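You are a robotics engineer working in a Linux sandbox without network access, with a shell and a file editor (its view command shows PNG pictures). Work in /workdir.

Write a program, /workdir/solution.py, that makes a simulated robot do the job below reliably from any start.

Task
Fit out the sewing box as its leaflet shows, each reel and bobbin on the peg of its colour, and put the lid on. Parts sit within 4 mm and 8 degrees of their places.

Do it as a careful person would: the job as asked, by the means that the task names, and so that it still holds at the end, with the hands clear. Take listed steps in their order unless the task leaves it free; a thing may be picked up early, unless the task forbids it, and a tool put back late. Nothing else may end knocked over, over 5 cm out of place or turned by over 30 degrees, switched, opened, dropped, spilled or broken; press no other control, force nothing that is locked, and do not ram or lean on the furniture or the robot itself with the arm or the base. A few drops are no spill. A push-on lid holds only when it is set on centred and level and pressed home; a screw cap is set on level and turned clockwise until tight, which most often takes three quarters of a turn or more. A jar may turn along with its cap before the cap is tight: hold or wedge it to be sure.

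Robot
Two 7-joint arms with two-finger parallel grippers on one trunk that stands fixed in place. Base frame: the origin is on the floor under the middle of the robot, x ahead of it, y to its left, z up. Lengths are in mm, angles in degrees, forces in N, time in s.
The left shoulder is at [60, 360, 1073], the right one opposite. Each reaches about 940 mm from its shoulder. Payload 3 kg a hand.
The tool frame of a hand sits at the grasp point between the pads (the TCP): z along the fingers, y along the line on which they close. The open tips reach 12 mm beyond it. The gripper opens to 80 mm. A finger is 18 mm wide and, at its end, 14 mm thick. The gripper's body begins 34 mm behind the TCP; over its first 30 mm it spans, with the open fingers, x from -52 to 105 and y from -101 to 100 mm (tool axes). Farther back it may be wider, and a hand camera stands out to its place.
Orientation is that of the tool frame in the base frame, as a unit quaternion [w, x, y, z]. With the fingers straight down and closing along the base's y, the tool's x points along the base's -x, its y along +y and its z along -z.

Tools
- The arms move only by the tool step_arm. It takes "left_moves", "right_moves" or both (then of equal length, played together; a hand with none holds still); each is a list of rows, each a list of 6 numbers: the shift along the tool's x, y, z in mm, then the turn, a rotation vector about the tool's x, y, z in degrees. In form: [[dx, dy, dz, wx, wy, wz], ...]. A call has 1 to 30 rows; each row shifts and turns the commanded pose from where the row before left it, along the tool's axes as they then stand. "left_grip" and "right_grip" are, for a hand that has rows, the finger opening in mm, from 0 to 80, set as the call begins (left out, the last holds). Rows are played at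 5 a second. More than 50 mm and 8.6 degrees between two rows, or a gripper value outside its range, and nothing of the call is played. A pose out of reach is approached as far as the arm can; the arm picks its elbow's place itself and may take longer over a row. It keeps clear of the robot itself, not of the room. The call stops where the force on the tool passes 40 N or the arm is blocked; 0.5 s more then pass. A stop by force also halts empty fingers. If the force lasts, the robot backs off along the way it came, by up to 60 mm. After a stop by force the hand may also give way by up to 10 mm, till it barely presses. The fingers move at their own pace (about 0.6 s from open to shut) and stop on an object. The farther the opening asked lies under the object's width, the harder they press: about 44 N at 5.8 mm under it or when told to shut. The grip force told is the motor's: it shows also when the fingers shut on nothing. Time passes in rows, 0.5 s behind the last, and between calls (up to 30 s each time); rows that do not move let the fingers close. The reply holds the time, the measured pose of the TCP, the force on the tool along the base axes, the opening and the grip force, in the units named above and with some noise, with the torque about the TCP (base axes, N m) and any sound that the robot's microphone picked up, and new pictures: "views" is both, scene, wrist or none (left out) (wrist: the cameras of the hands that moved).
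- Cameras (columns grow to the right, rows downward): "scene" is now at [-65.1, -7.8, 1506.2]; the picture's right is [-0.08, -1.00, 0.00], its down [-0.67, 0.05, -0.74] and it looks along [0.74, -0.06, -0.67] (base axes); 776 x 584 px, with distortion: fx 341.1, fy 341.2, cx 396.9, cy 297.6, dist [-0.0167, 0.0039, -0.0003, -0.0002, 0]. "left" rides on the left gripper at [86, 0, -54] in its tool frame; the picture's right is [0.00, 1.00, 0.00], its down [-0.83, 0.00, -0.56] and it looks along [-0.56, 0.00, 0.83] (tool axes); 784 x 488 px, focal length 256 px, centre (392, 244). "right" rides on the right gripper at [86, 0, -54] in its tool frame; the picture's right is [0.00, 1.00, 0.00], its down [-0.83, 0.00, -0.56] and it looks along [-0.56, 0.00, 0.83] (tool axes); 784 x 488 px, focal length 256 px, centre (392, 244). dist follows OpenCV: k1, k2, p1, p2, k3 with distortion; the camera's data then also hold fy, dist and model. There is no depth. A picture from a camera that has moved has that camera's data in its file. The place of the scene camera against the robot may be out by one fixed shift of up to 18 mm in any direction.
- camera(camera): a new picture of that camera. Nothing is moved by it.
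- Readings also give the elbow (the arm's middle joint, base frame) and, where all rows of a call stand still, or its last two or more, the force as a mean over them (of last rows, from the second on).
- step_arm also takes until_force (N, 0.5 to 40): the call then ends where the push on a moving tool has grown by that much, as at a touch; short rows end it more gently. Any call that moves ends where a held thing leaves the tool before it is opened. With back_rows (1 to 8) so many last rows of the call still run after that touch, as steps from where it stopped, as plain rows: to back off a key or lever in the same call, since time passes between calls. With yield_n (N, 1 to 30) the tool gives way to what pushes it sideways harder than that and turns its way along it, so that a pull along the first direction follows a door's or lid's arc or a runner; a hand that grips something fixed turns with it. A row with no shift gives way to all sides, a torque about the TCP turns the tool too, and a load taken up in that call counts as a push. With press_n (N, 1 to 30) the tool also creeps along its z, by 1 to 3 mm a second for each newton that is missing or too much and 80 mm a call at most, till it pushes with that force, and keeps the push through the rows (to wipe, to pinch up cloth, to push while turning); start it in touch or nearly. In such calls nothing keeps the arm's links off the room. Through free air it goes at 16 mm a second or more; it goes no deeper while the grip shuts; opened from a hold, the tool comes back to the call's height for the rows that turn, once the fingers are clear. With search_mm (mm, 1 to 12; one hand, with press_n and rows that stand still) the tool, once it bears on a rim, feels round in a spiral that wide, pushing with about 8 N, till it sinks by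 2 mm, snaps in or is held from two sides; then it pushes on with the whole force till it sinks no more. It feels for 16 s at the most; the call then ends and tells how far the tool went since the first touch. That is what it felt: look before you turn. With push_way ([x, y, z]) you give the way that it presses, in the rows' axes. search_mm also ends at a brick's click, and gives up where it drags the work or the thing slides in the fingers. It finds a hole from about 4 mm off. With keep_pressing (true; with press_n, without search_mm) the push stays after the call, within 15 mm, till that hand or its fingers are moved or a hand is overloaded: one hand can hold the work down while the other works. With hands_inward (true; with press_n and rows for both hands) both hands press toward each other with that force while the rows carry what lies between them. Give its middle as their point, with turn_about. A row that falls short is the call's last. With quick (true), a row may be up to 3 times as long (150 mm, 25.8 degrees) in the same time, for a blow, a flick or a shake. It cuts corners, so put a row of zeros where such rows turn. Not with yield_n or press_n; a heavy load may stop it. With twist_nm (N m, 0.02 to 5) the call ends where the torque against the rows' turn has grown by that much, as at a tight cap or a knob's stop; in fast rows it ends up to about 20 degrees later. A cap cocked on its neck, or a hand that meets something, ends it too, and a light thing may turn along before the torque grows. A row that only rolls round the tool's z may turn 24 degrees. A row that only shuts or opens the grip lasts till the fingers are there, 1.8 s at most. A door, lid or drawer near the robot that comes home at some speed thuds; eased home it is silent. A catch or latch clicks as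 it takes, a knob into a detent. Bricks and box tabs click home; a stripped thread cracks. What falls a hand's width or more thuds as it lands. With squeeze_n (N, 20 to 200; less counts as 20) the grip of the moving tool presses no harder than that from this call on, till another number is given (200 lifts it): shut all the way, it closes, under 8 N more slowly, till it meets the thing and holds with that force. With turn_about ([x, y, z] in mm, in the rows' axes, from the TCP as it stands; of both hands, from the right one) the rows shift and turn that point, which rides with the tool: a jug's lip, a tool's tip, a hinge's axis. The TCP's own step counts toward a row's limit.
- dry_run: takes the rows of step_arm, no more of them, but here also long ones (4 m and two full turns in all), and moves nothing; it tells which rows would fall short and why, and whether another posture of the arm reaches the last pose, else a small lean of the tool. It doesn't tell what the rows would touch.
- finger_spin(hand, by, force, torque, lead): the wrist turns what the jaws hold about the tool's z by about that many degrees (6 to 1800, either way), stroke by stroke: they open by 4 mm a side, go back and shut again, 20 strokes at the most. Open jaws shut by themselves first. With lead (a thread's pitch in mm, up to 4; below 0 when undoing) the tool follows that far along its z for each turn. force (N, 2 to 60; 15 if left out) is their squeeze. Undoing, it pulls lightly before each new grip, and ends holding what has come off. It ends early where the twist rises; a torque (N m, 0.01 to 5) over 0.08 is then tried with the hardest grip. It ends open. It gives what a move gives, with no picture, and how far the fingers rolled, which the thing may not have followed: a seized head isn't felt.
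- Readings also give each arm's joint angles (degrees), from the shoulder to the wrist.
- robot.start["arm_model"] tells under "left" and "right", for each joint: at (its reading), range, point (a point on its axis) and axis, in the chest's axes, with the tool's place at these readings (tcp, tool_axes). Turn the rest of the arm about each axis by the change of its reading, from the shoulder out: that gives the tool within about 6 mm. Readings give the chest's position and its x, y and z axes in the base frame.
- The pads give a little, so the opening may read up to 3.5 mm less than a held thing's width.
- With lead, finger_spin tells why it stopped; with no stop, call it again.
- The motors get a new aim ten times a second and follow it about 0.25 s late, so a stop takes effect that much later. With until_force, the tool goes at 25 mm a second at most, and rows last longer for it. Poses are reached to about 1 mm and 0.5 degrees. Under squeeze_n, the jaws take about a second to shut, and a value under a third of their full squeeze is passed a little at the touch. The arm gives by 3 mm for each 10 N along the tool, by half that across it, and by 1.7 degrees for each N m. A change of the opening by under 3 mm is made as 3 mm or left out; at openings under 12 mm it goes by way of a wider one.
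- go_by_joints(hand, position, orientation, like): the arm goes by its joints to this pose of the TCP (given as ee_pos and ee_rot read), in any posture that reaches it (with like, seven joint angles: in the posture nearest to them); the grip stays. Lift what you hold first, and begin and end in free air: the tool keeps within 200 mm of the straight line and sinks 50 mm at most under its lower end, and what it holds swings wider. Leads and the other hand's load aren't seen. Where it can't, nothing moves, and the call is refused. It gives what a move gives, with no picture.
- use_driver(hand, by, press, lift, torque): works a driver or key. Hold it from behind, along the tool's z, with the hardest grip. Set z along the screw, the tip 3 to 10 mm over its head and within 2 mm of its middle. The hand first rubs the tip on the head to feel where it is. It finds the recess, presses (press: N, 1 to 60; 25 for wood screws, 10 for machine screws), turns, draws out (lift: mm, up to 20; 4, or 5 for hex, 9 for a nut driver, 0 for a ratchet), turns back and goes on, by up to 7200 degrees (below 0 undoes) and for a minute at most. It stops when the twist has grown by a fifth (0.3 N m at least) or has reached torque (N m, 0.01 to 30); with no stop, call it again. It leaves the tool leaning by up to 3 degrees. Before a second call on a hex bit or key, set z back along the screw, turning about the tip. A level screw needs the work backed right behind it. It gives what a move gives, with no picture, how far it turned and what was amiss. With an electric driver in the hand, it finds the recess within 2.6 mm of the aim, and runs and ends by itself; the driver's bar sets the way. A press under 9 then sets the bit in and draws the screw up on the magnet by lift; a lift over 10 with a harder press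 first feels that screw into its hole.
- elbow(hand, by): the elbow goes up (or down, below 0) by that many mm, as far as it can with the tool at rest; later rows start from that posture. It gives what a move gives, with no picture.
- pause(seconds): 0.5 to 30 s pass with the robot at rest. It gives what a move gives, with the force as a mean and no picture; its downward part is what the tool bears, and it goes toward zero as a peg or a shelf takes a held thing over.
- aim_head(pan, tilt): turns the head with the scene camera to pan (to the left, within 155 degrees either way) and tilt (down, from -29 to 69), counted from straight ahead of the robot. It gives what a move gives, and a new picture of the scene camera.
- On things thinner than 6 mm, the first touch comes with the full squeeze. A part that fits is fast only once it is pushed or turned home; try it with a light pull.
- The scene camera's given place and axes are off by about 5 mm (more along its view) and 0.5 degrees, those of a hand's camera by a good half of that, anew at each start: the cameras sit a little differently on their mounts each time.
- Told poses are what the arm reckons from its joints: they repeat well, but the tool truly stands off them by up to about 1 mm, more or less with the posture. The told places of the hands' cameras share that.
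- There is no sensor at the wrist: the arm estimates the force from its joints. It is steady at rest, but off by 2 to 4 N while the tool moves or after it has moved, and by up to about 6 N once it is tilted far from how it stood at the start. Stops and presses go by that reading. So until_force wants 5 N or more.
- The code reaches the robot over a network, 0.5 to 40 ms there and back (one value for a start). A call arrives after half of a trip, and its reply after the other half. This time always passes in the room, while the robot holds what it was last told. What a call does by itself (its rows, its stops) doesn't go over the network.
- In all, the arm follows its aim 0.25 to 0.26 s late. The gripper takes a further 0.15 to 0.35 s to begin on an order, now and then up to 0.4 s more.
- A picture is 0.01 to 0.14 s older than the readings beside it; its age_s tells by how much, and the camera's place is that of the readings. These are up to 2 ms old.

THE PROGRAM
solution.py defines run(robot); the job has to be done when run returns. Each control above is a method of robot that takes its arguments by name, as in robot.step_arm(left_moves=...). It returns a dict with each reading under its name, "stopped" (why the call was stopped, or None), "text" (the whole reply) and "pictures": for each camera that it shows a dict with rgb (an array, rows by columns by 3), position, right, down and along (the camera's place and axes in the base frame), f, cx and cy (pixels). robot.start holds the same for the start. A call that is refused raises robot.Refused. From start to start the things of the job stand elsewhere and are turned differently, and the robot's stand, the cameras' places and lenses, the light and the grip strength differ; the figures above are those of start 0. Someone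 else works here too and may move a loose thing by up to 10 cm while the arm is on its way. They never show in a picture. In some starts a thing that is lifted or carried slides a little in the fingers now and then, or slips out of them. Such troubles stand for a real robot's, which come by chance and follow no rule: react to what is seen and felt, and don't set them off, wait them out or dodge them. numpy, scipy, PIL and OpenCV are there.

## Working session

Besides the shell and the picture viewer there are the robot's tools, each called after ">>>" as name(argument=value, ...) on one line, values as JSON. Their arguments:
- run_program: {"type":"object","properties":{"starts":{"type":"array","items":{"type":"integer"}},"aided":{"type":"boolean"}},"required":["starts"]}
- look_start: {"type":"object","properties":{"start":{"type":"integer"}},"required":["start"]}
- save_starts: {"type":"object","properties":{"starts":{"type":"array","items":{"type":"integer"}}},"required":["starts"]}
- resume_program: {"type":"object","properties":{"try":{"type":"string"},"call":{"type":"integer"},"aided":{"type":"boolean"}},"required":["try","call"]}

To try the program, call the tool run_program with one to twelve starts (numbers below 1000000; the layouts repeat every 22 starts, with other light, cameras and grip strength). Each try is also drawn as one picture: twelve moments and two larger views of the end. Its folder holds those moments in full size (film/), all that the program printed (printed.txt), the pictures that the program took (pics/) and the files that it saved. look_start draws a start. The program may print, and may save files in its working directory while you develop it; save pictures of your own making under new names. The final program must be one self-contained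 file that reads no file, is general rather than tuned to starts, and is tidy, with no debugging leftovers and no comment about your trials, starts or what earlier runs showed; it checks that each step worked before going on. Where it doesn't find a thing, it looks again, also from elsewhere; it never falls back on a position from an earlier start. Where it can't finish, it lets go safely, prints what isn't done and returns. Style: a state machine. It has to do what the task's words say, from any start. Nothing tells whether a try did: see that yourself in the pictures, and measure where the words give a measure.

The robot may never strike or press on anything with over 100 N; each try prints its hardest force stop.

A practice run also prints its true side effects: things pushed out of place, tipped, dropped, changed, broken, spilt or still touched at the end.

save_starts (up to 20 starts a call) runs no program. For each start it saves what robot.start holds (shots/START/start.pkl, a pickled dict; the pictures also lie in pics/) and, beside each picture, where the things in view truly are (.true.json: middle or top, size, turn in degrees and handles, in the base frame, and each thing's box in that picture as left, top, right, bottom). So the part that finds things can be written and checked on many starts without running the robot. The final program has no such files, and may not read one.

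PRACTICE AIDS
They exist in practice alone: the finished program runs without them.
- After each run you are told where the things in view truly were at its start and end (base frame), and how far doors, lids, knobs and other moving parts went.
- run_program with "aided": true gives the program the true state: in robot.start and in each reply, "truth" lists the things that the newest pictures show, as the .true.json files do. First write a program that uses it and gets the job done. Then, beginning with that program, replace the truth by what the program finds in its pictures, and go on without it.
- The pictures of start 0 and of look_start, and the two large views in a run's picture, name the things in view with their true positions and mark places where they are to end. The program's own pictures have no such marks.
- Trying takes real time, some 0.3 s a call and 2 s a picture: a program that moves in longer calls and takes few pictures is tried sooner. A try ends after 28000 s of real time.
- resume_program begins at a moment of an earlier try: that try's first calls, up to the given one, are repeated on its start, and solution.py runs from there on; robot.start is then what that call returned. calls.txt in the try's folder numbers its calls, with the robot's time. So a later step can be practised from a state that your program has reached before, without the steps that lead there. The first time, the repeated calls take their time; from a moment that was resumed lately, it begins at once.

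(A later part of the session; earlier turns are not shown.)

```bash
cd /workdir; cat src/p4_finding.py; cat tmp/rp.py; cat tmp/bx4.py
```

```text
# ---------------------------------------------------------------- finding things

CELL, CORNER, CELLS = 2.5, np.array([440.0, -640.0]), (256, 500)


def likeness(view, stuff):
    """For each pixel, how well its colour suits the stuff."""
    if stuff not in view.memo:
        if 'hue' not in view.memo:
            view.memo['hue'] = hue_and_saturation(cv2.GaussianBlur(view.image, (0, 0), 0.7))
        hue, saturation = view.memo['hue']
        own_hue, own_saturation = map(float, hue_and_saturation(np.array(STUFF[stuff])))
        misfit = ((wrap(hue - own_hue) / (5 + 1.5 / own_saturation)) ** 2
                  + (np.log(saturation / own_saturation + 1e-3) / 0.4) ** 2)
        view.memo[stuff] = (255 * np.exp(-0.5 * misfit)).astype(np.uint8)
    return view.memo[stuff]


def unhidden(view):
    """The pixels that the hand leaves free."""
    if 'free' not in view.memo:
        free = np.full(view.size[::-1], 255, np.uint8)
        for solid in view.hand.solids:
            if solid.stuff != 'body':
                corners = view.project(apply(view.hand.pose, solid.corners))
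                cv2.fillConvexPoly(free, cv2.convexHull(corners.astype(np.int32)), 0)
        free[-20:] = 0
        view.memo['free'] = cv2.erode(free, np.ones((5, 5)))
    return view.memo['free']


def on_plane(view, image, height):
    """A picture of the view as it falls on the level plane at this height, and how far each cell is from the eye."""
    lens = np.array([[view.focal, 0, view.middle[0]], [0, view.focal, view.middle[1]], [0, 0, 1]])
    plane = inverse(view.camera)[:3] @ [[0, CELL, CORNER[0]], [CELL, 0, CORNER[1]], [0, 0, height], [0, 0, 1]]
    row, column = (np.arange(cells, dtype=np.float32) for cells in CELLS)
    x, y, depth = (a * column + b * row[:, None] + c for a, b, c in plane.tolist())
    image = cv2.warpPerspective(image, lens @ plane, CELLS[::-1], flags=cv2.WARP_INVERSE_MAP + cv2.INTER_LINEAR)
    return image, np.where(depth > 20, np.sqrt(x * x + y * y + depth * depth), np.inf)


def plan_view(views, stuff, height):
    """A map of the level plane at this height: how much the views agree that the stuff is there."""
    total, weights = np.zeros((2, *CELLS), np.float32)
    for view in views:
        image, distance = on_plane(view, cv2.merge([likeness(view, stuff), unhidden(view)]), height)
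        weight = (image[..., 1] == 255) / (distance ** 2 + 200.0 ** 2)
        total += weight * image[..., 0]
        weights += weight
    return total / np.maximum(weights, 1e-12) / 255


def stencils(thing, rest):
    """Level cuts through the larger solids of a standing thing: their stuff, their height, and their shape
    less its surround."""
    size = int(max(norm(apply(rest, solid.corners)[:, :2]).max() for solid in thing.solids) / CELL) + 8
    grid = np.mgrid[-size:size + 1, -size:size + 1].transpose(1, 2, 0) * CELL + 0.01
    layers = {}
    for solid in thing.solids:
        heights = apply(rest, solid.corners)[:, 2]
        for share in (0.2, 0.8) if np.ptp(heights) > 9 else (0.8,):
            level = heights.min() + share * np.ptp(heights)
            cut = solid.distance(apply(inverse(rest), np.dstack([grid, np.full(grid.shape[:2], level)]))) < 0
            if solid.stuff in thing.marks and cut.sum() * CELL ** 2 > 100:
                key = (solid.stuff, round(level / 3) * 3)
                layers[key] = layers.get(key, False) | cut
    for (stuff, level), mask in layers.items():
        mask = mask.astype(np.uint8)
        ring = cv2.dilate(mask, np.ones((9, 9))) - cv2.dilate(mask, np.ones((3, 3)))
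        yield stuff, level, (mask / mask.sum() - ring / ring.sum()).astype(np.float32)


def guesses(thing, views, rest):
    """The poses where the colours suit the thing as it stands on a level surface, the best first."""
    yaws = [0] if thing.round else np.arange(0, 360 if thing.sided else 180, min(600 / thing.size.max(), 15))
    best, best_yaw = np.full(CELLS, -1.0, np.float32), np.zeros(CELLS)
    layers = [(plan_view(views, stuff, level), stencil) for stuff, level, stencil in stencils(thing, rest)]
    for yaw in yaws:
        score = 0
        for plan, stencil in layers:
            middle = (len(stencil) - 1) / 2
            stencil = cv2.warpAffine(stencil, cv2.getRotationMatrix2D((middle, middle), float(yaw), 1), stencil.shape)
            score += cv2.filter2D(plan, -1, stencil, borderType=cv2.BORDER_CONSTANT) / len(layers)
        best_yaw[score > best] = yaw
        best = np.maximum(best, score)
    peaks = np.argwhere((best == cv2.dilate(best, np.ones((9, 9)))) & (best > 0.08))
    peaks = peaks[np.argsort(-best[tuple(peaks.T)])[:30]]
    return [pose(*(CORNER + CELL * peak), 0, best_yaw[tuple(peak)]) @ rest for peak in peaks]


def gap(points, things):
    """The least distance from the points to the things' solids; below 0 inside them."""
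    least = np.inf
    for thing in things:
        local = apply(inverse(thing.pose), points)
        for solid in thing.solids:
            near = local[norm(local - solid.centre) < solid.radius + min(max(least, 0), 40)]
            if len(near):
                least = min(least, solid.distance(near).min())
    return least


def overlaps(thing, others):
    core = np.vstack([(solid.centre + solid.corners) / 2 for solid in thing.solids])
    return gap(apply(thing.pose, core), [other for other in others if other is not thing]) < 0.5


def nearest_views(views, point, count=4):
    def free(view):
        pixel = view.project(point)
        return view.shows(pixel, 8) and unhidden(view)[int(pixel[1]), int(pixel[0])]
    return sorted(filter(free, views), key=lambda view: norm(view.camera[:3, 3] - point))[:count]


def right_way_round(thing, views, others, axes, freedoms):
    """Of the thing's pose and those after half a turn about these axes, the one that the views bear out."""
    best = thing
    for axis in axes:
        rival = thing.at(thing.flipped(axis))
        fit(rival, views, others, freedoms)
        if presence(rival, views, others, [best]) > 0.5:
            best = rival
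    return best.pose


def settle(thing, views, others):
    """Fits a thing that stands about there to the nearest views. Gives how well it is seen, from 0 to 1."""
    near = nearest_views(views, thing.place)
    return (fit(thing, near, others, thing.freedoms(5)) + presence(thing, near, others)) / 2


def search(thing, views, others, table):
    """Looks in the views for the thing, standing on the table.

    Gives how well it is seen at the best place, from 0 to 1, and its pose there.
    """
    trials = (thing.at(at) for at in guesses(thing, views, thing.rest(0, table)))
    best = (0.0, thing)
    for count, trial in enumerate(trial for trial in trials if not overlaps(trial, others)):
        if count >= (3 if best[0] > 0.9 else 10):
            break
        score = settle(trial, views, others)
        if score > best[0] and not overlaps(trial, others):
            best = (score, trial)
    score, trial = best
    if thing.round or not score:
        return score, trial.pose
    return score, right_way_round(trial, nearest_views(views, trial.place), others, [2], trial.freedoms(2))


def tab_heading(tape, views):
    """The turn about the tape measure's axis from where its tab is thought to be to where it is seen."""
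    turns = np.arange(-180, 180, 2)
    outward = -np.c_[np.cos(np.radians(turns)), np.sin(np.radians(turns)), np.zeros(len(turns))]
    points = apply(tape.pose, 26.5 * outward[:, None] + [(0, 0, z) for z in (8, 10, 12)])
    total, weights = np.zeros(len(turns)), np.full(len(turns), 0.05)
    for view in views:
        pixels, toward = view.project(points), view.camera[:3, 3] - points[:, 1]
        facing = (toward * (outward @ tape.pose[:3, :3].T)).sum(1) / norm(toward)
        in_sight = (view.colours(pixels, unhidden(view)).min(1) == 255) & view.shows(pixels[:, 1])
        weight = np.maximum(facing - 0.3, 0) * in_sight
        total += weight * np.clip(1 - hue_and_saturation(view.colours(pixels))[1] / 0.4, 0, 1).mean(1)
        weights += weight
    grey = ndimage.gaussian_filter1d(total / weights, 3, mode='wrap')
    return turns[grey.argmax()] if grey.max() > 0.25 else 0


# ---------------------------------------------------------------- finding a part that has fallen

LAYERS = np.arange(0, 112, 4)       # heights over the table at which a fallen part is looked for


class Coat:
    """Points spread over the outside of a thing, about its centre, where it shows one of its main colours."""

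    def __init__(self, thing):
        points, normals, stuffs = [], [], []
        for solid in thing.solids:
            skin = solid.skin(1.5)
            faces = solid.planes[(skin @ solid.planes[:, :3].T + solid.planes[:, 3]).argmax(1), :3]
            bare = np.min([other.distance(skin + 0.02 * faces) for other in thing.solids], axis=0) > 0
            points += list(skin[bare] - thing.centre)
            normals += list(faces[bare])
            stuffs += [solid.stuff] * bare.sum()
        self.stuffs = [stuff for stuff, count in collections.Counter(stuffs).most_common()
                       if count > 0.36 * len(stuffs) and colourful(stuff)]
        some = np.random.default_rng(0).choice(np.flatnonzero(np.isin(stuffs, self.stuffs)), 300, replace=False)
        self.points, self.normals = np.array(points)[some], np.array(normals)[some]
        self.kinds = np.array([self.stuffs.index(stuffs[k]) for k in some])

    def match(self, clues, turns, places):
        """How much of what speaks for the thing it covers in each of these poses, less what speaks against it."""
        axes, total = turns.as_matrix().transpose(0, 2, 1), 0
        points, normals = self.points @ axes + places[:, None], self.normals @ axes
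        for view, image in clues.items():
            toward = view.camera[:3, 3] - points
            distance, seen = norm(toward), view.colours(view.project(points), image)
            area = np.maximum((toward * normals).sum(-1), 0) / distance * (distance < seen[..., 0] + 2)
            total += (area * seen[:, np.arange(len(self.kinds)), 1 + self.kinds]).mean(1)
        return 4 * total / max(len(clues), 3)


def clues_in(view, stuffs, width, others):
    """For each pixel, how far the eye gets there, and whether it speaks for or against each stuff of a lost thing.

    A colour says little where known things account for it, and nothing over areas much wider than the thing.
    """
    pixels = np.mgrid[:view.size[1]:2, :view.size[0]:2][::-1].reshape(2, -1).T + 0.5
    known, _, reach = (values.reshape(view.size[::-1] // 2) for values in view.cast(pixels, [view.hand, *others]))
    shown = [(likeness(view, stuff) > 15).astype(np.uint8) for stuff in stuffs]
    (hue, saturation), light, accounted = view.memo['hue'], view.image.sum(-1), False
    for stuff in filter(colourful, set(known.flat)):
        own_hue, own_saturation = hue_and_saturation(np.array(STUFF[stuff]))
        expected = ndimage.maximum_filter(known == stuff, 3).repeat(2, 0).repeat(2, 1)
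        accounted |= (expected & (abs(wrap(hue - own_hue)) < 20) & (saturation < 1.6 * own_saturation)
                      & (light < 1.8 * sum(STUFF[stuff])))
    holes = cv2.morphologyEx(np.max(shown, axis=0), cv2.MORPH_BLACKHAT, np.ones((11, 11)))
    layers = [np.minimum(reach, 2000).repeat(2, 0).repeat(2, 1) * (unhidden(view) > 0)]
    for own in shown:
        wide = cv2.morphologyEx(cv2.dilate(own, np.ones((5, 5))), cv2.MORPH_OPEN, np.ones((2 * int(width) + 7,) * 2))
        layers.append(np.where(own, np.where(accounted, 0.25, 1) * (1 - wide), holes - 1.0))
    return np.dstack(layers).astype(np.float32)


def likely_points(clues, table):
    """Points over the table at which the clues of the views agree, and how much they do."""
    total, weights = np.zeros((2, len(LAYERS), *CELLS), np.float32)
    for (view, image), (k, height) in itertools.product(clues.items(), enumerate(table + LAYERS)):
        seen, distance = on_plane(view, image, height)
        weight = (distance < seen[..., 0] + 3) * np.minimum(250 / distance, 1) ** 2
        total[k] += weight * np.minimum(seen[..., 1], 2 * seen[..., 1])
        weights[k] += weight
    volume = ndimage.gaussian_filter(np.maximum(total, 0) / (weights + 1.5), 1)
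    cells = np.argwhere(volume > 0.04)
    return np.c_[CORNER + CELL * cells[:, 1:], table + LAYERS[cells[:, 0]]], volume[tuple(cells.T)]


def hunches(thing, coat, clues, points, odds, table):
    """Three unlike poses about these points in which the thing best fits the clues, each with its merit.

    Poses are drawn at random, and the best of them are jolted ever more gently, each keeping what helps it.
    """
    def merits_of(turns, places):
        heights = turns.as_matrix()[:, 2] @ coat.points.T + places[:, 2:] - table
        return coat.match(clues, turns, places) + 0.03 * np.minimum(heights.min(1), 0) - 0.001 * heights.mean(1)

    dice, drawn, kept, brood = np.random.default_rng(0), 1500, 20, 12
    turns = Rotation.from_euler('yz', np.c_[dice.choice(thing.turns, drawn), dice.uniform(0, 360, drawn)], degrees=True)
    turns = Rotation.from_rotvec(dice.normal(size=(drawn, 3)) * dice.choice([0.02, 0.1, 0.4], (drawn, 1))) * turns
    places = dice.choice(points, drawn, p=odds / odds.sum()) - turns.apply(0.8 * dice.choice(coat.points, drawn))
    best = np.argsort(-merits_of(turns, places))[:kept]
    for scale in np.geomspace(5, 0.8, 20):
        jolts = scale * dice.normal(size=(kept * brood, 6)) * (dice.random((kept * brood, 6)) < 0.5)
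        jolts[::brood], parents = 0, best.repeat(brood)
        turns = turns[parents] * Rotation.from_rotvec(2 * jolts[:, 3:] / thing.girths)
        places = places[parents] + jolts[:, :3]
        merits = merits_of(turns, places)
        best = merits.reshape(kept, brood).argmax(1) + brood * np.arange(kept)
    found = []
    for k in best[np.argsort(-merits[best])]:
        trial = thing.at(screw([*places[k], *turns[k].as_rotvec(degrees=True)]) @ pose(*-thing.centre))
        axis = 2 if thing.round else 0
        if all(norm(trial.place - other.place) > 4 or abs(trial.pose[:3, axis] @ other.pose[:3, axis]) < 0.95
               for _, other in found):
            found.append((merits[k], trial))
    return found[:3]


def borne(thing, others, table):
    """Tells whether the table or one of the others is just under the thing."""
    points = apply(pose(z=-3) @ thing.pose, thing.skin)
    return points[:, 2].min() < table + 2 or gap(points, others) < 1


def hunt(thing, views, others, table):
    """Looks in the views for the thing, lying any way and on anything, most of all near where it was last.

    Gives how well it is seen at the best place, from 0 to 1, and its pose there.
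    """
    coat, best = Coat(thing), (0.0, thing.pose)
    clues = {view: clues_in(view, coat.stuffs, np.median(thing.size), others) for view in views}
    points, agreement = likely_points(clues, table)
    odds = (agreement / (100 + norm((points - thing.place)[:, :2]))) ** 2 / (60 + points[:, 2] - table)
    axes = [] if thing.reversible else [1] if thing.round else [0, 1, 2] if thing.name in SLOTS else [2]
    for _ in range(4):
        if best[0] > 0.8 or not odds.any():
            break
        spot = points[odds.argmax()]
        near, about = nearest_views(views, spot, 5), norm((points - spot)[:, :2]) < 30 + 0.2 * thing.size.max()
        found = hunches(thing, coat, {view: clues[view] for view in near}, points, odds ** 2 * about, table)
        odds = odds * ~about
        for (merit, hunch), level in itertools.product(found, (False, True)):
            trial = thing.at(hunch.levelled() if level else hunch.pose)
            if fit(trial, near, others, trial.leeway(level)) > 0.3:
                trial.pose = right_way_round(trial, near, others, axes, trial.leeway(level) / 3)
                score = (fit(trial, near, others, trial.leeway(level) / 2) + presence(trial, near, others)) / 2
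                score -= 0.3 * max(0.5 - merit, 0) + 0.02 * (not level) + 0.2 * (not borne(trial, others, table))
                best = max(best, (score, trial.squared()), key=first)
    return best
import sys,pickle,glob,time
sys.path.insert(0,'/workdir/tmp')
import soldev
from soldev import *
from dev import draw,sheet
def calls(d,rgb=True):
    f=open(d+'/calls.pkl','rb');C=[]
    while True:
        try: c=pickle.load(f)
        except EOFError: break
        C.append(c)
    return C
def unpack(r):
    r=dict(r);r['pictures']={k:{**p,'rgb':cv2.imdecode(p['rgb'],1)} for k,p in r['pictures'].items()};return r
class Done(BaseException): pass
class Fake:
    replay=True
    class Refused(Exception): pass
    def __init__(s,d,stop=10**9):
        s.C=calls(d);s.start=unpack(s.C[0][2]);s.n=0;s.stop=stop
    def __getattr__(s,name):
        def call(**kw):
            if s.n+1>=len(s.C) or s.n>=s.stop: raise Done
            s.n+=1;n,k,r=s.C[s.n]
            if n!=name or set(k)!=set(kw): print('DIVERGED at',s.n);raise Done
            soldev._logcall(s.n,name,kw,r)
            return unpack(r)
        return call
def rundir(k,s): return f'/workdir/runs/{k:03d}_start{s}'
def replay(d,stop=10**9,hook=None,verbose=False):
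    soldev._LOG[0]=sys.stdout if verbose else None
    job=Job(Fake(d,stop))
    try: soldev._drive(job,hook)
    except Done: pass
    return job
V=soldev._VIEWS
from bx2 import *
job=Job.__new__(Job);job.steps=ST;job.tries=collections.Counter();n=0
for c in load():
    if c['state']!='align' or len(c['ks'])!=1 or c['name']!='box' or c['part'] not in('rack',*list(SLOTS)[1:]): continue
    vs=c['get']()
    job.things={n:t.at(t.pose) for n,t in c['things'].items()};job.fitted=c['fitted'];job.table=c['table'];job.levels=[];job.place(job.things['box'],c['after'])
    o=[]
    for name in job.fitted:
        p=job.things[name];t=p.at(job.seat_of(p));s=fit(t,vs,job.others(),t.freedoms(1.5,1.5,min(120/p.size.max(),2)))
        o.append('%s %.2f %.2f %.1f'%(name[0],s,sol.presence(t,vs,job.others()),norm(t.place-p.at(job.seat_of(p)).place)))
    print(c['d'][-7:],c['part'][0],*o,[p.name for p in job.doubtful(vs)] or '',sep='|')
```

```bash
cd /workdir; cat src/p3_vision.py; ls runs 2>/dev/null | tail; ls; ls tmp | head -100
```

```text
# ---------------------------------------------------------------- seeing

def hue_and_saturation(rgb):
    a, b = (2 * rgb[..., 0] - rgb[..., 1] - rgb[..., 2]) / 6 ** 0.5, (rgb[..., 1] - rgb[..., 2]) / 2 ** 0.5
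    return np.degrees(np.arctan2(b, a)), np.hypot(a, b) / (rgb.mean(-1) + 0.02)


def colourful(stuff):
    return np.ptp(STUFF[stuff]) > 0.1


class View:
    """A picture with the pose of its camera, in colours against the white of the table.

    Unless that white is roughly known from an earlier view, the picture has to show mostly table.
    """

    def __init__(self, picture, camera, hand, white=None):
        self.camera, self.hand, self.memo = camera, hand, {}
        self.focal, self.middle = picture['f'], np.array([picture['cx'], picture['cy']]) - 0.5
        rgb = picture['rgb'].astype(np.float32)
        self.size = np.array(rgb.shape[1::-1])
        rays = self.rays(np.mgrid[:self.size[1]:6, :self.size[0]:6][::-1].reshape(2, -1).T)
        ground = rgb[::6, ::6].reshape(-1, 3)[rays[:, 2] < -0.3]
        if white is None:
            white = np.median(ground[ground.sum(1) >= np.percentile(ground.sum(1), 75)], axis=0)
        ground = ground[ground.sum(1) > 0.4 * white.sum()]
        for tolerance in (0.15, 0.08):
            level = ground / white
            plain = ground[np.ptp(level, axis=1) < tolerance * level.mean(1)]
            if len(plain) > 30:
                white = np.median(plain[plain.sum(1) >= np.median(plain.sum(1))], axis=0)
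        self.white, self.image = white, rgb / white

    def project(self, points):
        seen = apply(inverse(self.camera), points)
        depth = np.maximum(seen[..., 2:], 1e-3)
        return seen[..., :2] / depth * self.focal + self.middle

    def rays(self, pixels):
        rays = np.c_[(pixels - self.middle) / self.focal, np.ones(len(pixels))] @ self.camera[:3, :3].T
        return rays / norm(rays)[:, None]

    def shows(self, pixels, border=3):
        return ((pixels > border) & (pixels < self.size - 1 - border)).all(-1)

    def colours(self, pixels, image=None):
        """The picture's values at a two-dimensional array of pixels."""
        grid = np.clip(pixels, -1e4, 1e4).astype(np.float32)
        return cv2.remap(self.image if image is None else image, grid[..., 0], grid[..., 1], cv2.INTER_LINEAR,
                         borderMode=cv2.BORDER_REPLICATE)

    def cast(self, pixels, things):
        """At each pixel the stuff of the foremost solid of the things, its number (-1: the table) and its range."""
        rays, stuff = self.rays(pixels), []
        foremost, reach = np.full(len(rays), -1), np.full(len(rays), np.inf)
        for thing in things:
            eye, local = apply(inverse(thing.pose), self.camera[:3, 3]), rays @ thing.pose[:3, :3]
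            for solid in thing.solids:
                if solid.stuff != 'body' and (solid.stuff != 'glass' or thing is things[0]):
                    t = solid.hit(eye, local)
                    foremost[t < reach] = len(stuff)
                    reach = np.minimum(t, reach)
                    stuff.append(solid.stuff)
        return np.array([*stuff, 'table'])[foremost], foremost, reach

    def beside(self, thing, others):
        return [other for other in (self.hand, *others) if other.name != thing.name]


class Outline:
    """Points on the visible outline of a thing's solids in one view, with the colour step expected across each."""

    def __init__(self, view, thing, others, spacing=3.0):
        self.view = view
        eye = apply(inverse(thing.pose), view.camera[:3, 3])
        points, ways, owners = [], [], []
        for index, solid in enumerate(s for s in thing.solids if s.stuff != 'body'):
            a, b = solid.outline(eye)
            ends = np.r_[0, np.cumsum(norm(b - a) * view.focal / np.maximum(norm((a + b) / 2 - eye), 50))]
            at = np.arange(spacing / 2, ends[-1], spacing)
            edge = np.searchsorted(ends, at) - 1
            points.append(a[edge] + (b - a)[edge] * ((at - ends[edge]) / np.diff(ends)[edge])[:, None])
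            ways.append(np.c_[(b - a)[edge] / norm(b - a)[edge, None], solid.centre - points[-1]])
            owners.append(np.full(len(at), index))
        points, ways, owners = apply(thing.pose, np.vstack(points)), np.vstack(ways), np.concatenate(owners)
        pixels = view.project(points)
        keep = view.shows(pixels)
        points, ways, owners, pixels = points[keep], ways[keep], owners[keep], pixels[keep]
        along = view.project(points + 0.1 * ways[:, :3] @ thing.pose[:3, :3].T) - pixels
        inward = view.project(points + 0.01 * ways[:, 3:] @ thing.pose[:3, :3].T) - pixels
        normals = along[:, ::-1] * (1, -1) / (norm(along)[:, None] + 1e-12)
        normals *= np.where((normals * inward).sum(1) > 0, -1, 1)[:, None]

        scene = [thing, *view.beside(thing, others)]
        sides = view.cast(np.vstack([pixels - 0.8 * normals, pixels + 0.8 * normals]), scene)
        stuff, foremost, reach = (side.reshape(2, -1) for side in sides)
        hidden = (foremost[1] > owners.max(initial=0)) & (reach[1] < norm(points - view.camera[:3, 3]) - 5)
        keep = (foremost[0] == owners) & (stuff[0] != stuff[1]) & ~hidden
        self.points, self.pixels, self.normals = points[keep], pixels[keep], normals[keep]
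        self.stuff = stuff[:, keep]
        self.gauges = np.array([gauge(*pair) for pair in self.stuff.T]).reshape(-1, 3)

    def __len__(self):
        return len(self.points)

    def steps(self, offsets):
        """The colour step found at these offsets along each normal, as a share of the expected one."""
        lines = self.pixels[:, None] + offsets[:, None] * self.normals[:, None]
        inner, outer = (self.view.colours(lines + s * self.normals[:, None]) for s in (-1, 1))
        light = (inner + outer).mean((1, 2)) / [np.mean(STUFF[a]) + np.mean(STUFF[b]) for a, b in self.stuff.T]
        jump = (inner - outer) / np.clip(light, 0.6, 1.3)[:, None, None]
        steps = np.einsum('nsc,nc->ns', jump, self.gauges)
        unsigned = (self.stuff[0] == 'finger') & (self.stuff[1] != 'pad')
        steps[unsigned] = norm(jump[unsigned]) / 0.4
        return steps

    def rates(self, motions):
        """How far each point moves along its normal, in pixels, for each of these small motions."""
        return np.array([((self.view.project(apply(T, self.points)) - self.pixels) * self.normals).sum(1)
                         for T in motions]).T


@functools.cache
def gauge(inner, outer):
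    """The weights of red, green and blue that best tell two stuffs apart, whatever their shading."""
    a, b = np.array(STUFF[inner]), np.array(STUFF[outer])
    weights = np.linalg.solve(0.004 * np.eye(3) + 0.04 * (np.outer(a, a) + np.outer(b, b)), a - b)
    return weights / (weights @ (a - b))


STEP = 0.5            # pixels between the samples across an edge
SMALL = 0.01          # the share of a freedom by which its effect is tried


def best_motion(outlines, motions, span):
    """The amounts of the given small motions (each of its own scale) that bring the outlines onto edges.

    Searches about span scales wide, narrowing a cloud of guesses on ever sharper edges, then fits to a
    fraction of a pixel. Gives the amounts and the share of the outline that lies on an edge.
    """
    rates = np.vstack([outline.rates(motions) for outline in outlines]) / SMALL
    reach = int(min(60, 3 + 1.5 * span * np.percentile(norm(rates), 80)) / STEP)
    offsets = np.arange(-reach, reach + 1) * STEP
    steps = np.vstack([outline.steps(offsets) for outline in outlines])
    rows = np.arange(len(steps))
    strength = np.tanh(2 * np.maximum(steps, 0)) ** 2
    amounts, spread = np.zeros(rates.shape[1]), np.eye(rates.shape[1]) * span ** 2
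    dice = np.random.default_rng(0)
    for _ in range(8):
        blur = 0.25 * np.median(np.sqrt(np.einsum('ni,ij,nj->n', rates, spread, rates)))
        if blur < 0.15:
            break
        soft = ndimage.gaussian_filter1d(strength, blur / STEP, axis=1, mode='constant')
        cloud = np.vstack([amounts, dice.multivariate_normal(amounts, spread, 400)])
        some = rows[::len(rows) // 700 + 1]
        index = np.clip(np.rint(cloud @ rates[some].T / STEP).astype(int) + reach, 0, 2 * reach)
        best = cloud[np.argsort(-soft[some, index].sum(1))[:30]]
        amounts, spread = best[:8].mean(0), 0.15 * spread + 0.85 * np.cov(best.T).reshape(spread.shape)
    for window in (2.0, 1.5, 1.0, 1.0):
        expected = rates @ amounts
        peak = np.clip((np.maximum(steps, 0) * np.exp(-0.5 * ((offsets - expected[:, None]) / (1.5 * window)) ** 2))
                       .argmax(1), 2, 2 * reach - 2)
        for _ in range(2):
            peak = np.clip(peak + np.array([steps[rows, peak + k] for k in (-1, 0, 1)]).argmax(0) - 1, 2, 2 * reach - 2)
        low, mid, high = (steps[rows, peak + k] for k in (-2, 0, 2))
        found = offsets[peak] + np.clip(STEP * (high - low) / np.maximum(2 * mid - low - high, 1e-3), -0.5, 0.5)
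        weight = strength[rows, peak] / (1 + ((found - expected) / (0.6 * window)) ** 2) ** 2
        normal = rates.T @ (rates * weight[:, None]) / 4
        amounts = np.linalg.solve(normal + np.eye(len(amounts)), rates.T @ (weight * found) / 4)
    miss = found - rates @ amounts
    return amounts, np.mean((np.abs(miss) < 1.3) & (mid > 0.2))


def fit(thing, views, others, freedoms, span=1.0, pivot=None):
    """Moves the thing within its freedoms (rows of shift and turn) till its outline matches the views.

    Gives the share of the outline that is seen, 0 if too little of it is in view.
    """
    freedoms, support = np.array(freedoms, float), 0.0
    for width in (span, 0.25 * span, 0.0):
        outlines = [o for o in (Outline(view, thing, others) for view in views) if len(o)]
        if sum(map(len, outlines)) < 12:
            return 0.0
        about = thing.place if pivot is None else pivot
        motions = [screw(SMALL * freedom, about) for freedom in freedoms]
        amounts, support = best_motion(outlines, motions, width)
        thing.pose = screw(amounts @ freedoms, about) @ thing.pose
    return support


def favours(colours, stuff, rival):
    """Which of the colours speak for the stuff against the rival. Where the table is expected, anything may lie."""
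    if stuff == 'table':
        return ~favours(colours, rival, stuff)
    nearer = (colours - np.add(STUFF[stuff], STUFF[rival]) / 2) @ gauge(stuff, rival) > 0
    hues, own_hue = hue_and_saturation(colours)[0], hue_and_saturation(np.array(STUFF[stuff]))[0]
    return nearer & (abs(wrap(hues - own_hue)) < 35) if rival == 'table' and colourful(stuff) else nearer


def presence(thing, views, others, rivals=()):
    """Of the pixels that would differ with the rivals in the thing's stead, the share that shows the thing.

    Slivers no wider than the blur do not count.
    """
    votes = []
    for view in views:
        corners = view.project(np.vstack([each.corners() for each in (thing, *rivals)]))
        low, high = np.clip([corners.min(0), corners.max(0)], 0, view.size - 1)
        pixels = np.stack(np.meshgrid(*np.linspace(low, high, 44).T), -1).reshape(-1, 2)
        own, rival = (view.cast(pixels, [*scene, *view.beside(thing, others)])[0] for scene in ([thing], rivals))
        blur = np.ones(np.rint(2.5 * 44 / np.maximum(high - low, 5)[::-1]).astype(int).clip(1))
        colours = view.colours(pixels[None])[0]
        for a, b in set(zip(own, rival)):
            if a != b and 'glass' not in (a, b):
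                patch = ndimage.binary_opening(((own == a) & (rival == b)).reshape(44, 44), blur)
                votes += list(favours(colours[patch.ravel()], a, b))
    return (sum(votes) + 2) / (len(votes) + 4)
041_start99
042_start99
043_start82
043_start83
043_start99
044_start82
044_start83
044_start85
045_start37
045_start52
pics
runs
shots
solution.py
src
start0
tmp
__pycache__
a.png
b.png
ba.py
ba2.py
ba8.log
ba9.log
build.sh
bx1.py
bx2.py
bx3.py
bx4.py
bx_029_start70.pkl
bx_029_start76.pkl
bx_030_start78.pkl
bx_030_start79.pkl
bx_031_start77.pkl
bx_031_start81.pkl
bx_031_start82.pkl
bx_031_start83.pkl
bx_032_start84.pkl
bx_032_start85.pkl
bx_032_start86.pkl
bx_032_start87.pkl
bx_033_start88.pkl
bx_033_start89.pkl
bx_033_start90.pkl
bx_033_start91.pkl
bx_036_start99.pkl
c1.pkl
c2.pkl
cal.pkl
cal.py
cases_16_31.pkl
cases_16_37.pkl
cases_16_38.pkl
cases_16_41.pkl
cases_16_44.pkl
catches.py
ch_a.txt
ch_b.txt
ch_old.txt
chain.py
cl.py
col.py
coll.py
cols.pkl
crop.py
d1.log
d1.py
d2.log
d2.py
d3.py
d4.py
d5.py
d6.py
d7.py
d_a.txt
d_b.txt
det.py
det0.pkl
det1.pkl
det10.pkl
det11.pkl
det12.pkl
det13.pkl
det14.pkl
det15.pkl
det16.pkl
det17.pkl
det18.pkl
det19.pkl
det2.pkl
det2.py
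det20.pkl
det21.pkl
det3.pkl
det4.pkl
det5.pkl
det6.pkl
det7.pkl
det8.pkl
det9.pkl
detall.sh
dev.py
devtail.py
e1.py
e2.py
e3.py
e4.py
e5.py
ed.py
ev.sh
fin.py
final_v1.py
geo.py
geom.py
hand.py
ik.py
init22.py
```

```bash
cd /workdir; cat tmp/devtail.py | head -120; ls runs/045_start52; grep -n "locate box\|locate_box\|^>\|state" runs/045_start52/printed.txt | head -5; wc runs/045_start52/*.txt
```

```text
# ================= development only
import pickle as _pk, time as _time, traceback as _tb, os as _os
np.set_printoptions(precision=2, suppress=True, linewidth=220)
_CFG = {}
_LOG = [None]
def log(*a):
    if _LOG[0]: print(*a, file=_LOG[0], flush=True)
def _six(T): return np.r_[T[:3, 3], rotation_of(T)]
_fit = fit
_QUIET = [0]
def fit(thing, views, others, freedoms, span=1.0, pivot=None):
    b = thing.pose.copy(); s = _fit(thing, views, others, freedoms, span, pivot)
    if not _QUIET[0]:
        log('    fit', thing.name, [getattr(v, 'k', None) for v in views], 'sup %.2f' % s, 'at', thing.pose[:3, 3], 'd', thing.pose[:3, 3] - b[:3, 3], rotation_of(thing.pose @ inverse(b)))
    return s
_search = search
def search(thing, views, others, *a, **k):
    _QUIET[0] += 1; t0 = _time.process_time()
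    try: r = _search(thing, views, others, *a, **k)
    finally: _QUIET[0] -= 1
    log('    search', thing.name, a[1:], None if r[1] is None else (r[1][:3, 3].round(1), round(yaw_of(r[1])), round(lean_of(r[1]))), '%.2f' % r[0], '%.0fs' % (_time.process_time() - t0))
    return r
_hunt = hunt
def hunt(thing, views, others, table):
    _QUIET[0] += 1; t0 = _time.process_time()
    try: r = _hunt(thing, views, others, table)
    finally: _QUIET[0] -= 1
    if not _QUIET[0]: log('    hunt', thing.name, len(views), thing.at(r[1]).place.round(1), round(yaw_of(r[1])), 'lean', round(lean_of(r[1])), '%.2f' % r[0], '%.0fs' % (_time.process_time() - t0))
    return r
_presence = presence
def presence(thing, views, others, rivals=()):
    p = _presence(thing, views, others, rivals)
    if not _QUIET[0] and p < 0.7: log('    presence', thing.name, '%.2f' % p)
    return p
_fs = Job.follow_slide
def _fs2(self, view):
    h = self.hold.copy(); s0 = self.sight[0]; _QUIET[0] += 1
    try: _fs(self, view)
    finally: _QUIET[0] -= 1
    if not np.allclose(h, self.hold): log('    SLIDE', _six(h @ inverse(self.hold)), '%.2f > %.2f' % (s0, self.sight[0]))
Job.follow_slide = _fs2
_look = Arm.look
_VIEWS = {}
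def _look2(self):
    v = _look(self); v.k = self.robot.n
    if getattr(self.robot, 'replay', False): _VIEWS[v.k] = v
    return v
Arm.look = _look2
class _Rec:
    def __init__(s, robot):
        s.r = robot; s.start = robot.start; s.Refused = robot.Refused; s.n = 0; s.armed = 0; s.watch = None; s.told = set(); s.dice = np.random.default_rng(int(robot.start['pictures']['scene']['rgb'].sum()) + _CFG.get('seed', 0)); s.f = open('calls.pkl', 'wb'); s.dump('start', {}, robot.start)
    def dump(s, name, kw, r):
        d = dict(r); d['pictures'] = {k: {**p, 'rgb': cv2.imencode('.png', p['rgb'])[1]} for k, p in r.get('pictures', {}).items()}
        _pk.dump((name, kw, d), s.f); s.f.flush()
    def __getattr__(s, name):
        def call(**kw):
            h = 'left' if 'left_moves' in kw else 'right'; rows = kw.get(h + '_moves', [])
            if s.armed and name == 'step_arm' and len(rows) >= 9 and 'until_force' not in kw:
                k = int(s.dice.integers(2, len(rows) - 1)); w, s.armed = s.armed, 0
                s.r.step_arm(**{h + '_moves': rows[:k]})
                s.r.step_arm(**{h + '_moves': (rows[k:k + 1] + [STILL] * 2), h + '_grip': min(w + 8, 80)})
                r = dict(s.r.step_arm(**{h + '_moves': [STILL] * 5, h + '_grip': 0})); r['stopped'] = 'STAGED: the held thing left the tool'
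            else: r = getattr(s.r, name)(**kw)
            s.n += 1; s.dump(name, kw, r); _logcall(s.n, name, kw, r)
            for t in r.get('truth', []) if s.watch else []:
                if s.watch in t['name'] and t.get('tilt') and str(t) not in s.told: s.told.add(str(t)); log('    TRUTH', t['name'], t['centre'], t['yaw'], 'tilt', t['tilt'])
            return r
        return call
def _logcall(n, name, kw, r):
    h = 'left' if 'left_moves' in kw else 'right'
    if 'right_ee_pos' not in r: log('  #%d' % n, name, r['text'][:200]); return
    o = {k: v for k, v in kw.items() if 'moves' not in k}
    extra = ' OUT_OF_REACH' if 'out of reach' in r['text'] else ''
    if 'search_mm' in kw or r.get('sound') or 'heard' in r['text']: extra += ' TEXT ' + r['text'][:260].replace('\n', '|')
    log('  #%d' % n, h[0], len(kw.get(h + '_moves', [])), o or '', 't%.0f' % r['t'], r[h + '_ee_pos'], 'F', r[h + '_contact_force'], 'o', r[h + '_opening'], ('STOP ' + r['stopped'][:60]) if r['stopped'] else '', extra)
def _drive(job, hook=None):
    state = job.survey
    while state:
        log('STATE', state.__name__, job.part.name if job.part else '')
        if state.__name__ == 'approach':
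            p = job.plan; log('    plan', p.arm.side, 'cost %.1f' % p.cost, 'fall %.1f' % p.fall, 'pick', np.array(angles_of(p.start @ p.hold)), '%.0f' % p.arm.stretch(p.start @ p.hold), 'place', np.array(angles_of(p.goal @ p.hold)), '%.0f' % p.arm.stretch(p.goal @ p.hold), 'hold', p.hold[:3, 3], 'open', p.opening, 'lean %.0f>%.0f>%.0f' % (lean_of(p.start), lean_of(p.goal), lean_of(p.rest)), 'roll %.2f %.2f' % ((p.start @ p.hold)[2, 1], (p.goal @ p.hold)[2, 1]), 'to', job.receiver.name if job.receiver else p.goal[:3, 3])
        if hook: hook(job, state.__name__)
        state = job.advance(state) if job.arms[0].robot.n < _CFG.get('stop', 9999) else None
    log('END', len(job.fitted), {k: v for k, v in job.tries.items() if v > 1})
_DROPPED = set()
def _stage(job, state):
    rec = job.arms[0].robot
    if state == 'choose' and _CFG.get('last') in job.fitted + list(_SKIPPED): job.steps = {k: v for k, v in job.steps.items() if k in job.fitted}
    if state == 'carry' and job.receiver and job.part.name not in _DROPPED and any(w in job.part.name for w in _CFG.get('drop', ())):
        _DROPPED.add(job.part.name); rec.armed = job.plan.grip.width; rec.watch = job.part.name.split()[-1]
    if state == 'align': rec.armed = 0
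    if state == 'choose' and _CFG.get('hook') in job.fitted and 'hook' not in _DROPPED:
        _DROPPED.add('hook'); long = job.things['long divider']; y = rec.dice.choice([-80, 80])
        p = next(job.plans(long, Grip(5, (25,), 360, ALONG, (y,)), [long.pose[None]]), None) or next(job.plans(long, Grip(5, (25,), 360, ALONG, (-y,)), [long.pose[None]]))
        job.use(p.arm); T = long.pose @ p.hold; job.travel(raised(T, 40), 15); job.move(T, stride=4, until_force=8); job.arm.grip(0, squeeze_n=20)
        far = apply(long.pose, (0, -np.sign(p.hold[1, 3]) * 112, 0)); a = rec.dice.uniform(7.5, 9); b = rec.dice.choice([-1, 1]) * rec.dice.uniform(2, 6)
        U = screw([0, 0, 0, *long.pose[:3, 0] * a * np.sign(p.hold[1, 3])], far) @ T
        job.move(U, screw([0, 0, 0, 0, 0, b], far) @ U, stride=2); job.arm.grip(15); job.move(raised(job.arm.pose, 70), stride=6)
        job.shaken = rec.dice.random() < _CFG.get('told', 0.5); rec.watch = 'divider'; log('    STAGED hook', a, b, job.shaken); job.look()
    if state == 'choose' and _CFG.get('shove') in job.fitted and 'shove' not in _DROPPED and job.room_to_draw()[0] < 6:
        global DRAW_LIMIT
        _DROPPED.add('shove'); keep = [(t, t.pose.copy()) for t in job.assembly()]; DRAW_LIMIT = 120; job.draw_box(); DRAW_LIMIT = 42.0
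        log('    STAGED shove', job.things['box'].pose[:3, 3] - keep[0][1][:3, 3])
        for t, p in keep: t.pose = p
        if rec.dice.random() < _CFG.get('blind', 0):
            def once(views): del job.find_box; return False
            job.find_box = once
    if state == 'insert' and job.receiver and job.step.loose and _CFG.get('off') and job.part.name not in _DROPPED:
        _DROPPED.add(job.part.name); d = rec.dice.uniform(-6, 6, 2); job.seat = pose(*d) @ job.seat @ pose(yaw=rec.dice.uniform(-25, 25)); log('    STAGED offset', d)
_SKIPPED = set()
_give_up = Job.give_up
def _give_up2(self, reason):
    name = self.next_step(); log('FAILED', name, reason)
    if not _CFG or name is None or self.extent is None or name in ('rack', 'long divider') or self.hold is not None or self.offered: return _give_up(self, reason)
    gone = {name, name.replace('reel', 'bobbin')}; _SKIPPED.update(gone)
    self.steps = {k: v for k, v in self.steps.items() if k not in gone}
    return self.choose
Job.give_up = _give_up2
calls.pkl
calls.txt
film
film.png
log.txt
pics
printed.txt
solution.py
  1230   4920  26732 runs/045_start52/calls.txt
  2858  43693 244508 runs/045_start52/log.txt
     1     26    164 runs/045_start52/printed.txt
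  4089  48639 271404 total
```

```bash
cd /workdir; grep -n "STATE\|fit box\|presence box\|search box\|FAILED" runs/045_start52/log.txt | awk '/thimble/{f=1} f' | sed -n 1,210p | cut -c1-170 | grep -v "STATE \(descend\|grasp\|carry\|release\)" | awk '{ if ($2=="fit") { k=$3 $4 $5 $6 $7; if (k==last) next; last=k } print }' | head -130
```

```text
1694:STATE approach thimble
1714:STATE back_off thimble
1716:STATE search_again thimble
1723:    fit box [678, 680, 676] sup 0.76 at [762.14 -11.46 740.36] d [-0.67  0.43  0.  ] [0.   0.   0.08]
1738:STATE choose thimble
1739:STATE make_way thimble
1740:STATE approach thimble
1751:STATE drag thimble
1757:STATE check thimble
1758:STATE search_again thimble
1788:STATE choose thimble
1789:STATE make_way thimble
1790:STATE approach thimble
1801:STATE drag thimble
1809:STATE check thimble
1810:STATE search_again thimble
1817:    fit box [720, 722, 718] sup 0.73 at [761.9  -11.75 740.36] d [0.03 0.3  0.  ] [0.   0.   0.12]
1844:STATE choose thimble
1845:STATE make_way thimble
1846:STATE approach thimble
1858:STATE drag thimble
1866:STATE check thimble
1867:STATE search_again thimble
1898:STATE choose thimble
1899:STATE make_way thimble
1900:STATE approach thimble
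1906:STATE back_off thimble
1908:STATE search_again thimble
1915:    fit box [769, 767, 765] sup 0.26 at [755.32 -13.9  740.36] d [-8.28 -1.65  0.  ] [0.   0.   0.62]
1966:    fit box [790, 800, 796, 786] sup 0.31 at [756.23 -10.92 740.36] d [-7.37  1.32  0.  ] [0.   0.   0.42]
1996:STATE choose thimble
1997:STATE make_way thimble
1998:STATE approach thimble
2011:STATE drag thimble
2019:STATE check thimble
2020:STATE search_again thimble
2051:STATE choose thimble
2052:STATE make_way thimble
2053:STATE approach thimble
2065:STATE drag thimble
2073:STATE check thimble
2074:STATE search_again thimble
2105:STATE choose thimble
2106:STATE make_way thimble
2107:STATE approach thimble
2119:STATE drag thimble
2127:STATE check thimble
2128:STATE search_again thimble
2237:FAILED thimble not found: thimble
2238:STATE choose thimble
2239:STATE approach pincushion
2259:STATE back_off pincushion
2261:STATE search_again pincushion
2270:    fit box [957] sup 0.08 at [763.13 -12.25 740.24] d [-0.47 -0.01 -0.12] [ 0.    0.   -0.03]
2271:    fit box [957] sup 0.04 at [764.25 -12.31 740.2 ] d [-0.35 -0.07 -0.17] [ 0.    0.   -0.02]
2272:    fit box [957] sup 0.12 at [761.73 -12.29 740.08] d [-0.87 -0.05 -0.28] [ 0.    0.   -0.02]
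2273:    fit box [957] sup 0.09 at [762.89 -11.23 740.21] d [-0.71  0.02 -0.15] [ 0.    0.   -0.01]
2274:    fit box [957] sup 0.08 at [763.04 -13.29 740.16] d [-0.56 -0.05 -0.2 ] [ 0.    0.   -0.01]
2275:    fit box [957] sup 0.30 at [754.12 -16.58 739.99] d [-9.48 -4.33 -0.38] [0.   0.   1.09]
2278:STATE choose pincushion
2279:STATE approach pincushion
2300:STATE align pincushion
2303:    fit box [975] sup 0.14 at [762.05 -11.15 741.17] d [-1.55  1.09  0.81] [0.   0.   0.78]
2305:    fit box [975] sup 0.15 at [762.   -11.33 741.45] d [-0.6   0.91  1.09] [0.   0.   0.68]
2307:    fit box [975] sup 0.14 at [762.   -11.58 741.51] d [-1.6   1.67  1.15] [0.   0.   0.67]
2308:    fit box [975] sup 0.48 at [755.07 -19.6  740.35] d [-8.53 -7.36 -0.02] [0.   0.   1.18]
2311:    fit box [975, 977] sup 0.11 at [762.93 -12.24 741.78] d [-0.67  0.01  1.42] [0.   0.   0.09]
2312:    fit box [975, 977] sup 0.10 at [763.08 -12.22 741.54] d [-1.52  0.02  1.18] [0.   0.   0.05]
2313:    fit box [975, 977] sup 0.11 at [761.64 -12.22 742.45] d [-0.96  0.03  2.09] [0.   0.   0.09]
2315:    fit box [975, 977] sup 0.12 at [762.91 -13.24 741.77] d [-0.69  0.01  1.41] [0.   0.   0.09]
2316:    fit box [975, 977] sup 0.51 at [754.89 -19.58 740.42] d [-8.71 -7.33  0.05] [0.   0.   1.03]
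2317:STATE insert pincushion
2321:STATE align pincushion
2324:    fit box [982] sup 0.48 at [754.68 -21.71 740.18] d [-0.22 -2.13 -0.18] [0.   0.   0.13]
2327:    fit box [982] sup 0.46 at [754.66 -19.45 740.17] d [-0.23 -0.87 -0.19] [0.   0.   0.13]
2328:    fit box [982] sup 0.49 at [754.68 -21.84 740.26] d [-0.21 -1.27 -0.1 ] [0.   0.   0.12]
2329:    fit box [982] sup 0.48 at [754.69 -21.9  740.25] d [-0.21 -2.32 -0.11] [0.   0.   0.13]
2332:    fit box [982, 984] sup 0.53 at [754.75 -21.86 740.19] d [ 0.07 -0.01 -0.17] [ 0.    0.   -0.05]
2333:    fit box [982, 984] sup 0.54 at [754.76 -21.89 740.19] d [-0.92 -0.05 -0.17] [ 0.    0.   -0.04]
2334:    fit box [982, 984] sup 0.53 at [754.75 -21.86 740.2 ] d [ 1.07 -0.01 -0.16] [ 0.    0.   -0.05]
2335:    fit box [982, 984] sup 0.52 at [754.75 -21.2  740.19] d [ 0.07 -0.35 -0.17] [ 0.    0.   -0.05]
2336:    fit box [982, 984] sup 0.53 at [754.76 -22.85 740.2 ] d [ 0.08 -0.01 -0.16] [ 0.    0.   -0.04]
2338:STATE insert pincushion
2342:STATE align pincushion
2345:    fit box [989] sup 0.42 at [754.77 -22.62 740.26] d [ 0.02 -0.76 -0.1 ] [0.   0.   0.02]
2346:    fit box [989] sup 0.43 at [754.79 -22.89 740.48] d [-0.96 -1.03  0.12] [0.   0.   0.02]
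2347:    fit box [989] sup 0.42 at [754.76 -22.51 740.1 ] d [ 1.   -0.65 -0.26] [0.   0.   0.02]
2349:    fit box [989] sup 0.41 at [754.79 -23.01 740.59] d [ 0.04 -0.15  0.23] [0.   0.   0.01]
2350:    fit box [989] sup 0.42 at [754.76 -22.56 740.17] d [ 0.   -0.7  -0.19] [0.   0.   0.01]
2353:    fit box [989, 991] sup 0.47 at [754.81 -22.84 740.09] d [ 0.02  0.05 -0.27] [0.   0.   0.03]
2356:    fit box [989, 991] sup 0.48 at [754.8  -22.25 740.09] d [ 0.01 -0.36 -0.27] [0.   0.   0.03]
2357:    fit box [989, 991] sup 0.47 at [754.82 -23.9  740.09] d [ 0.03 -0.01 -0.28] [0.   0.   0.04]
2359:STATE insert pincushion
2363:STATE align pincushion
2366:    fit box [996] sup 0.44 at [754.93 -23.06 740.45] d [ 0.12 -0.22  0.09] [ 0.    0.   -0.06]
2368:    fit box [996] sup 0.43 at [754.94 -22.88 740.43] d [ 1.13 -0.05  0.06] [ 0.    0.   -0.05]
2371:    fit box [996] sup 0.44 at [754.93 -23.05 740.4 ] d [ 0.13 -0.21  0.04] [ 0.    0.   -0.05]
2374:    fit box [996, 998] sup 0.49 at [754.98 -23.04 740.08] d [ 0.05  0.02 -0.29] [0.   0.   0.08]
2379:    fit box [996, 998] sup 0.50 at [754.97 -22.53 740.07] d [ 0.04  0.53 -0.29] [0.   0.   0.08]
2380:STATE insert pincushion
2384:STATE align pincushion
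2387:    fit box [1003] sup 0.42 at [755.13 -23.54 740.36] d [ 0.15 -0.5  -0.  ] [ 0.    0.   -0.06]
2388:    fit box [1003] sup 0.43 at [755.13 -23.64 740.38] d [-0.85 -0.59  0.02] [ 0.    0.   -0.06]
2390:    fit box [1003] sup 0.47 at [755.13 -23.09 740.41] d [ 0.15 -1.05  0.05] [ 0.    0.   -0.07]
2391:    fit box [1003] sup 0.45 at [755.14 -24.11 740.58] d [ 0.16 -0.07  0.21] [ 0.    0.   -0.07]
2392:    fit box [1003] sup 0.42 at [755.12 -23.68 740.31] d [ 0.14 -0.64 -0.05] [ 0.    0.   -0.07]
2395:    fit box [1003, 1005] sup 0.48 at [755.16 -23.06 740.01] d [ 0.04  0.04 -0.35] [0.   0.   0.09]
2398:    fit box [1003, 1005] sup 0.50 at [755.16 -22.35 739.98] d [ 0.03 -0.25 -0.38] [0.   0.   0.09]
2400:    fit box [1003, 1005] sup 0.48 at [755.17 -22.99 740.  ] d [ 0.04  0.1  -0.36] [0.   0.   0.09]
2401:STATE insert pincushion
2407:STATE put_back pincushion
2415:STATE align pincushion
2421:STATE insert pincushion
2429:STATE check pincushion
2432:STATE choose pincushion
2433:STATE review pincushion
2444:    fit box [1024, 1026, 1028, 1030, 1032] sup 0.34 at [755.72 -23.62 739.95] d [ 0.56  0.46 -0.42] [ 0.   0.  -0.2]
2476:STATE choose pincushion
2477:STATE approach first short divider
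2499:STATE align first short divider
2502:    fit box [1047] sup 0.44 at [755.53 -24.54 740.2 ] d [ 0.36 -0.46 -0.16] [ 0.    0.   -0.12]
2507:    fit box [1047] sup 0.47 at [755.51 -32.81 740.4 ] d [ 0.34 -8.73  0.04] [ 0.    0.   -0.12]
2508:    fit box [1047] sup 0.43 at [755.54 -24.53 740.18] d [ 0.02  0.01 -0.18] [ 0.  0. -0.]
```

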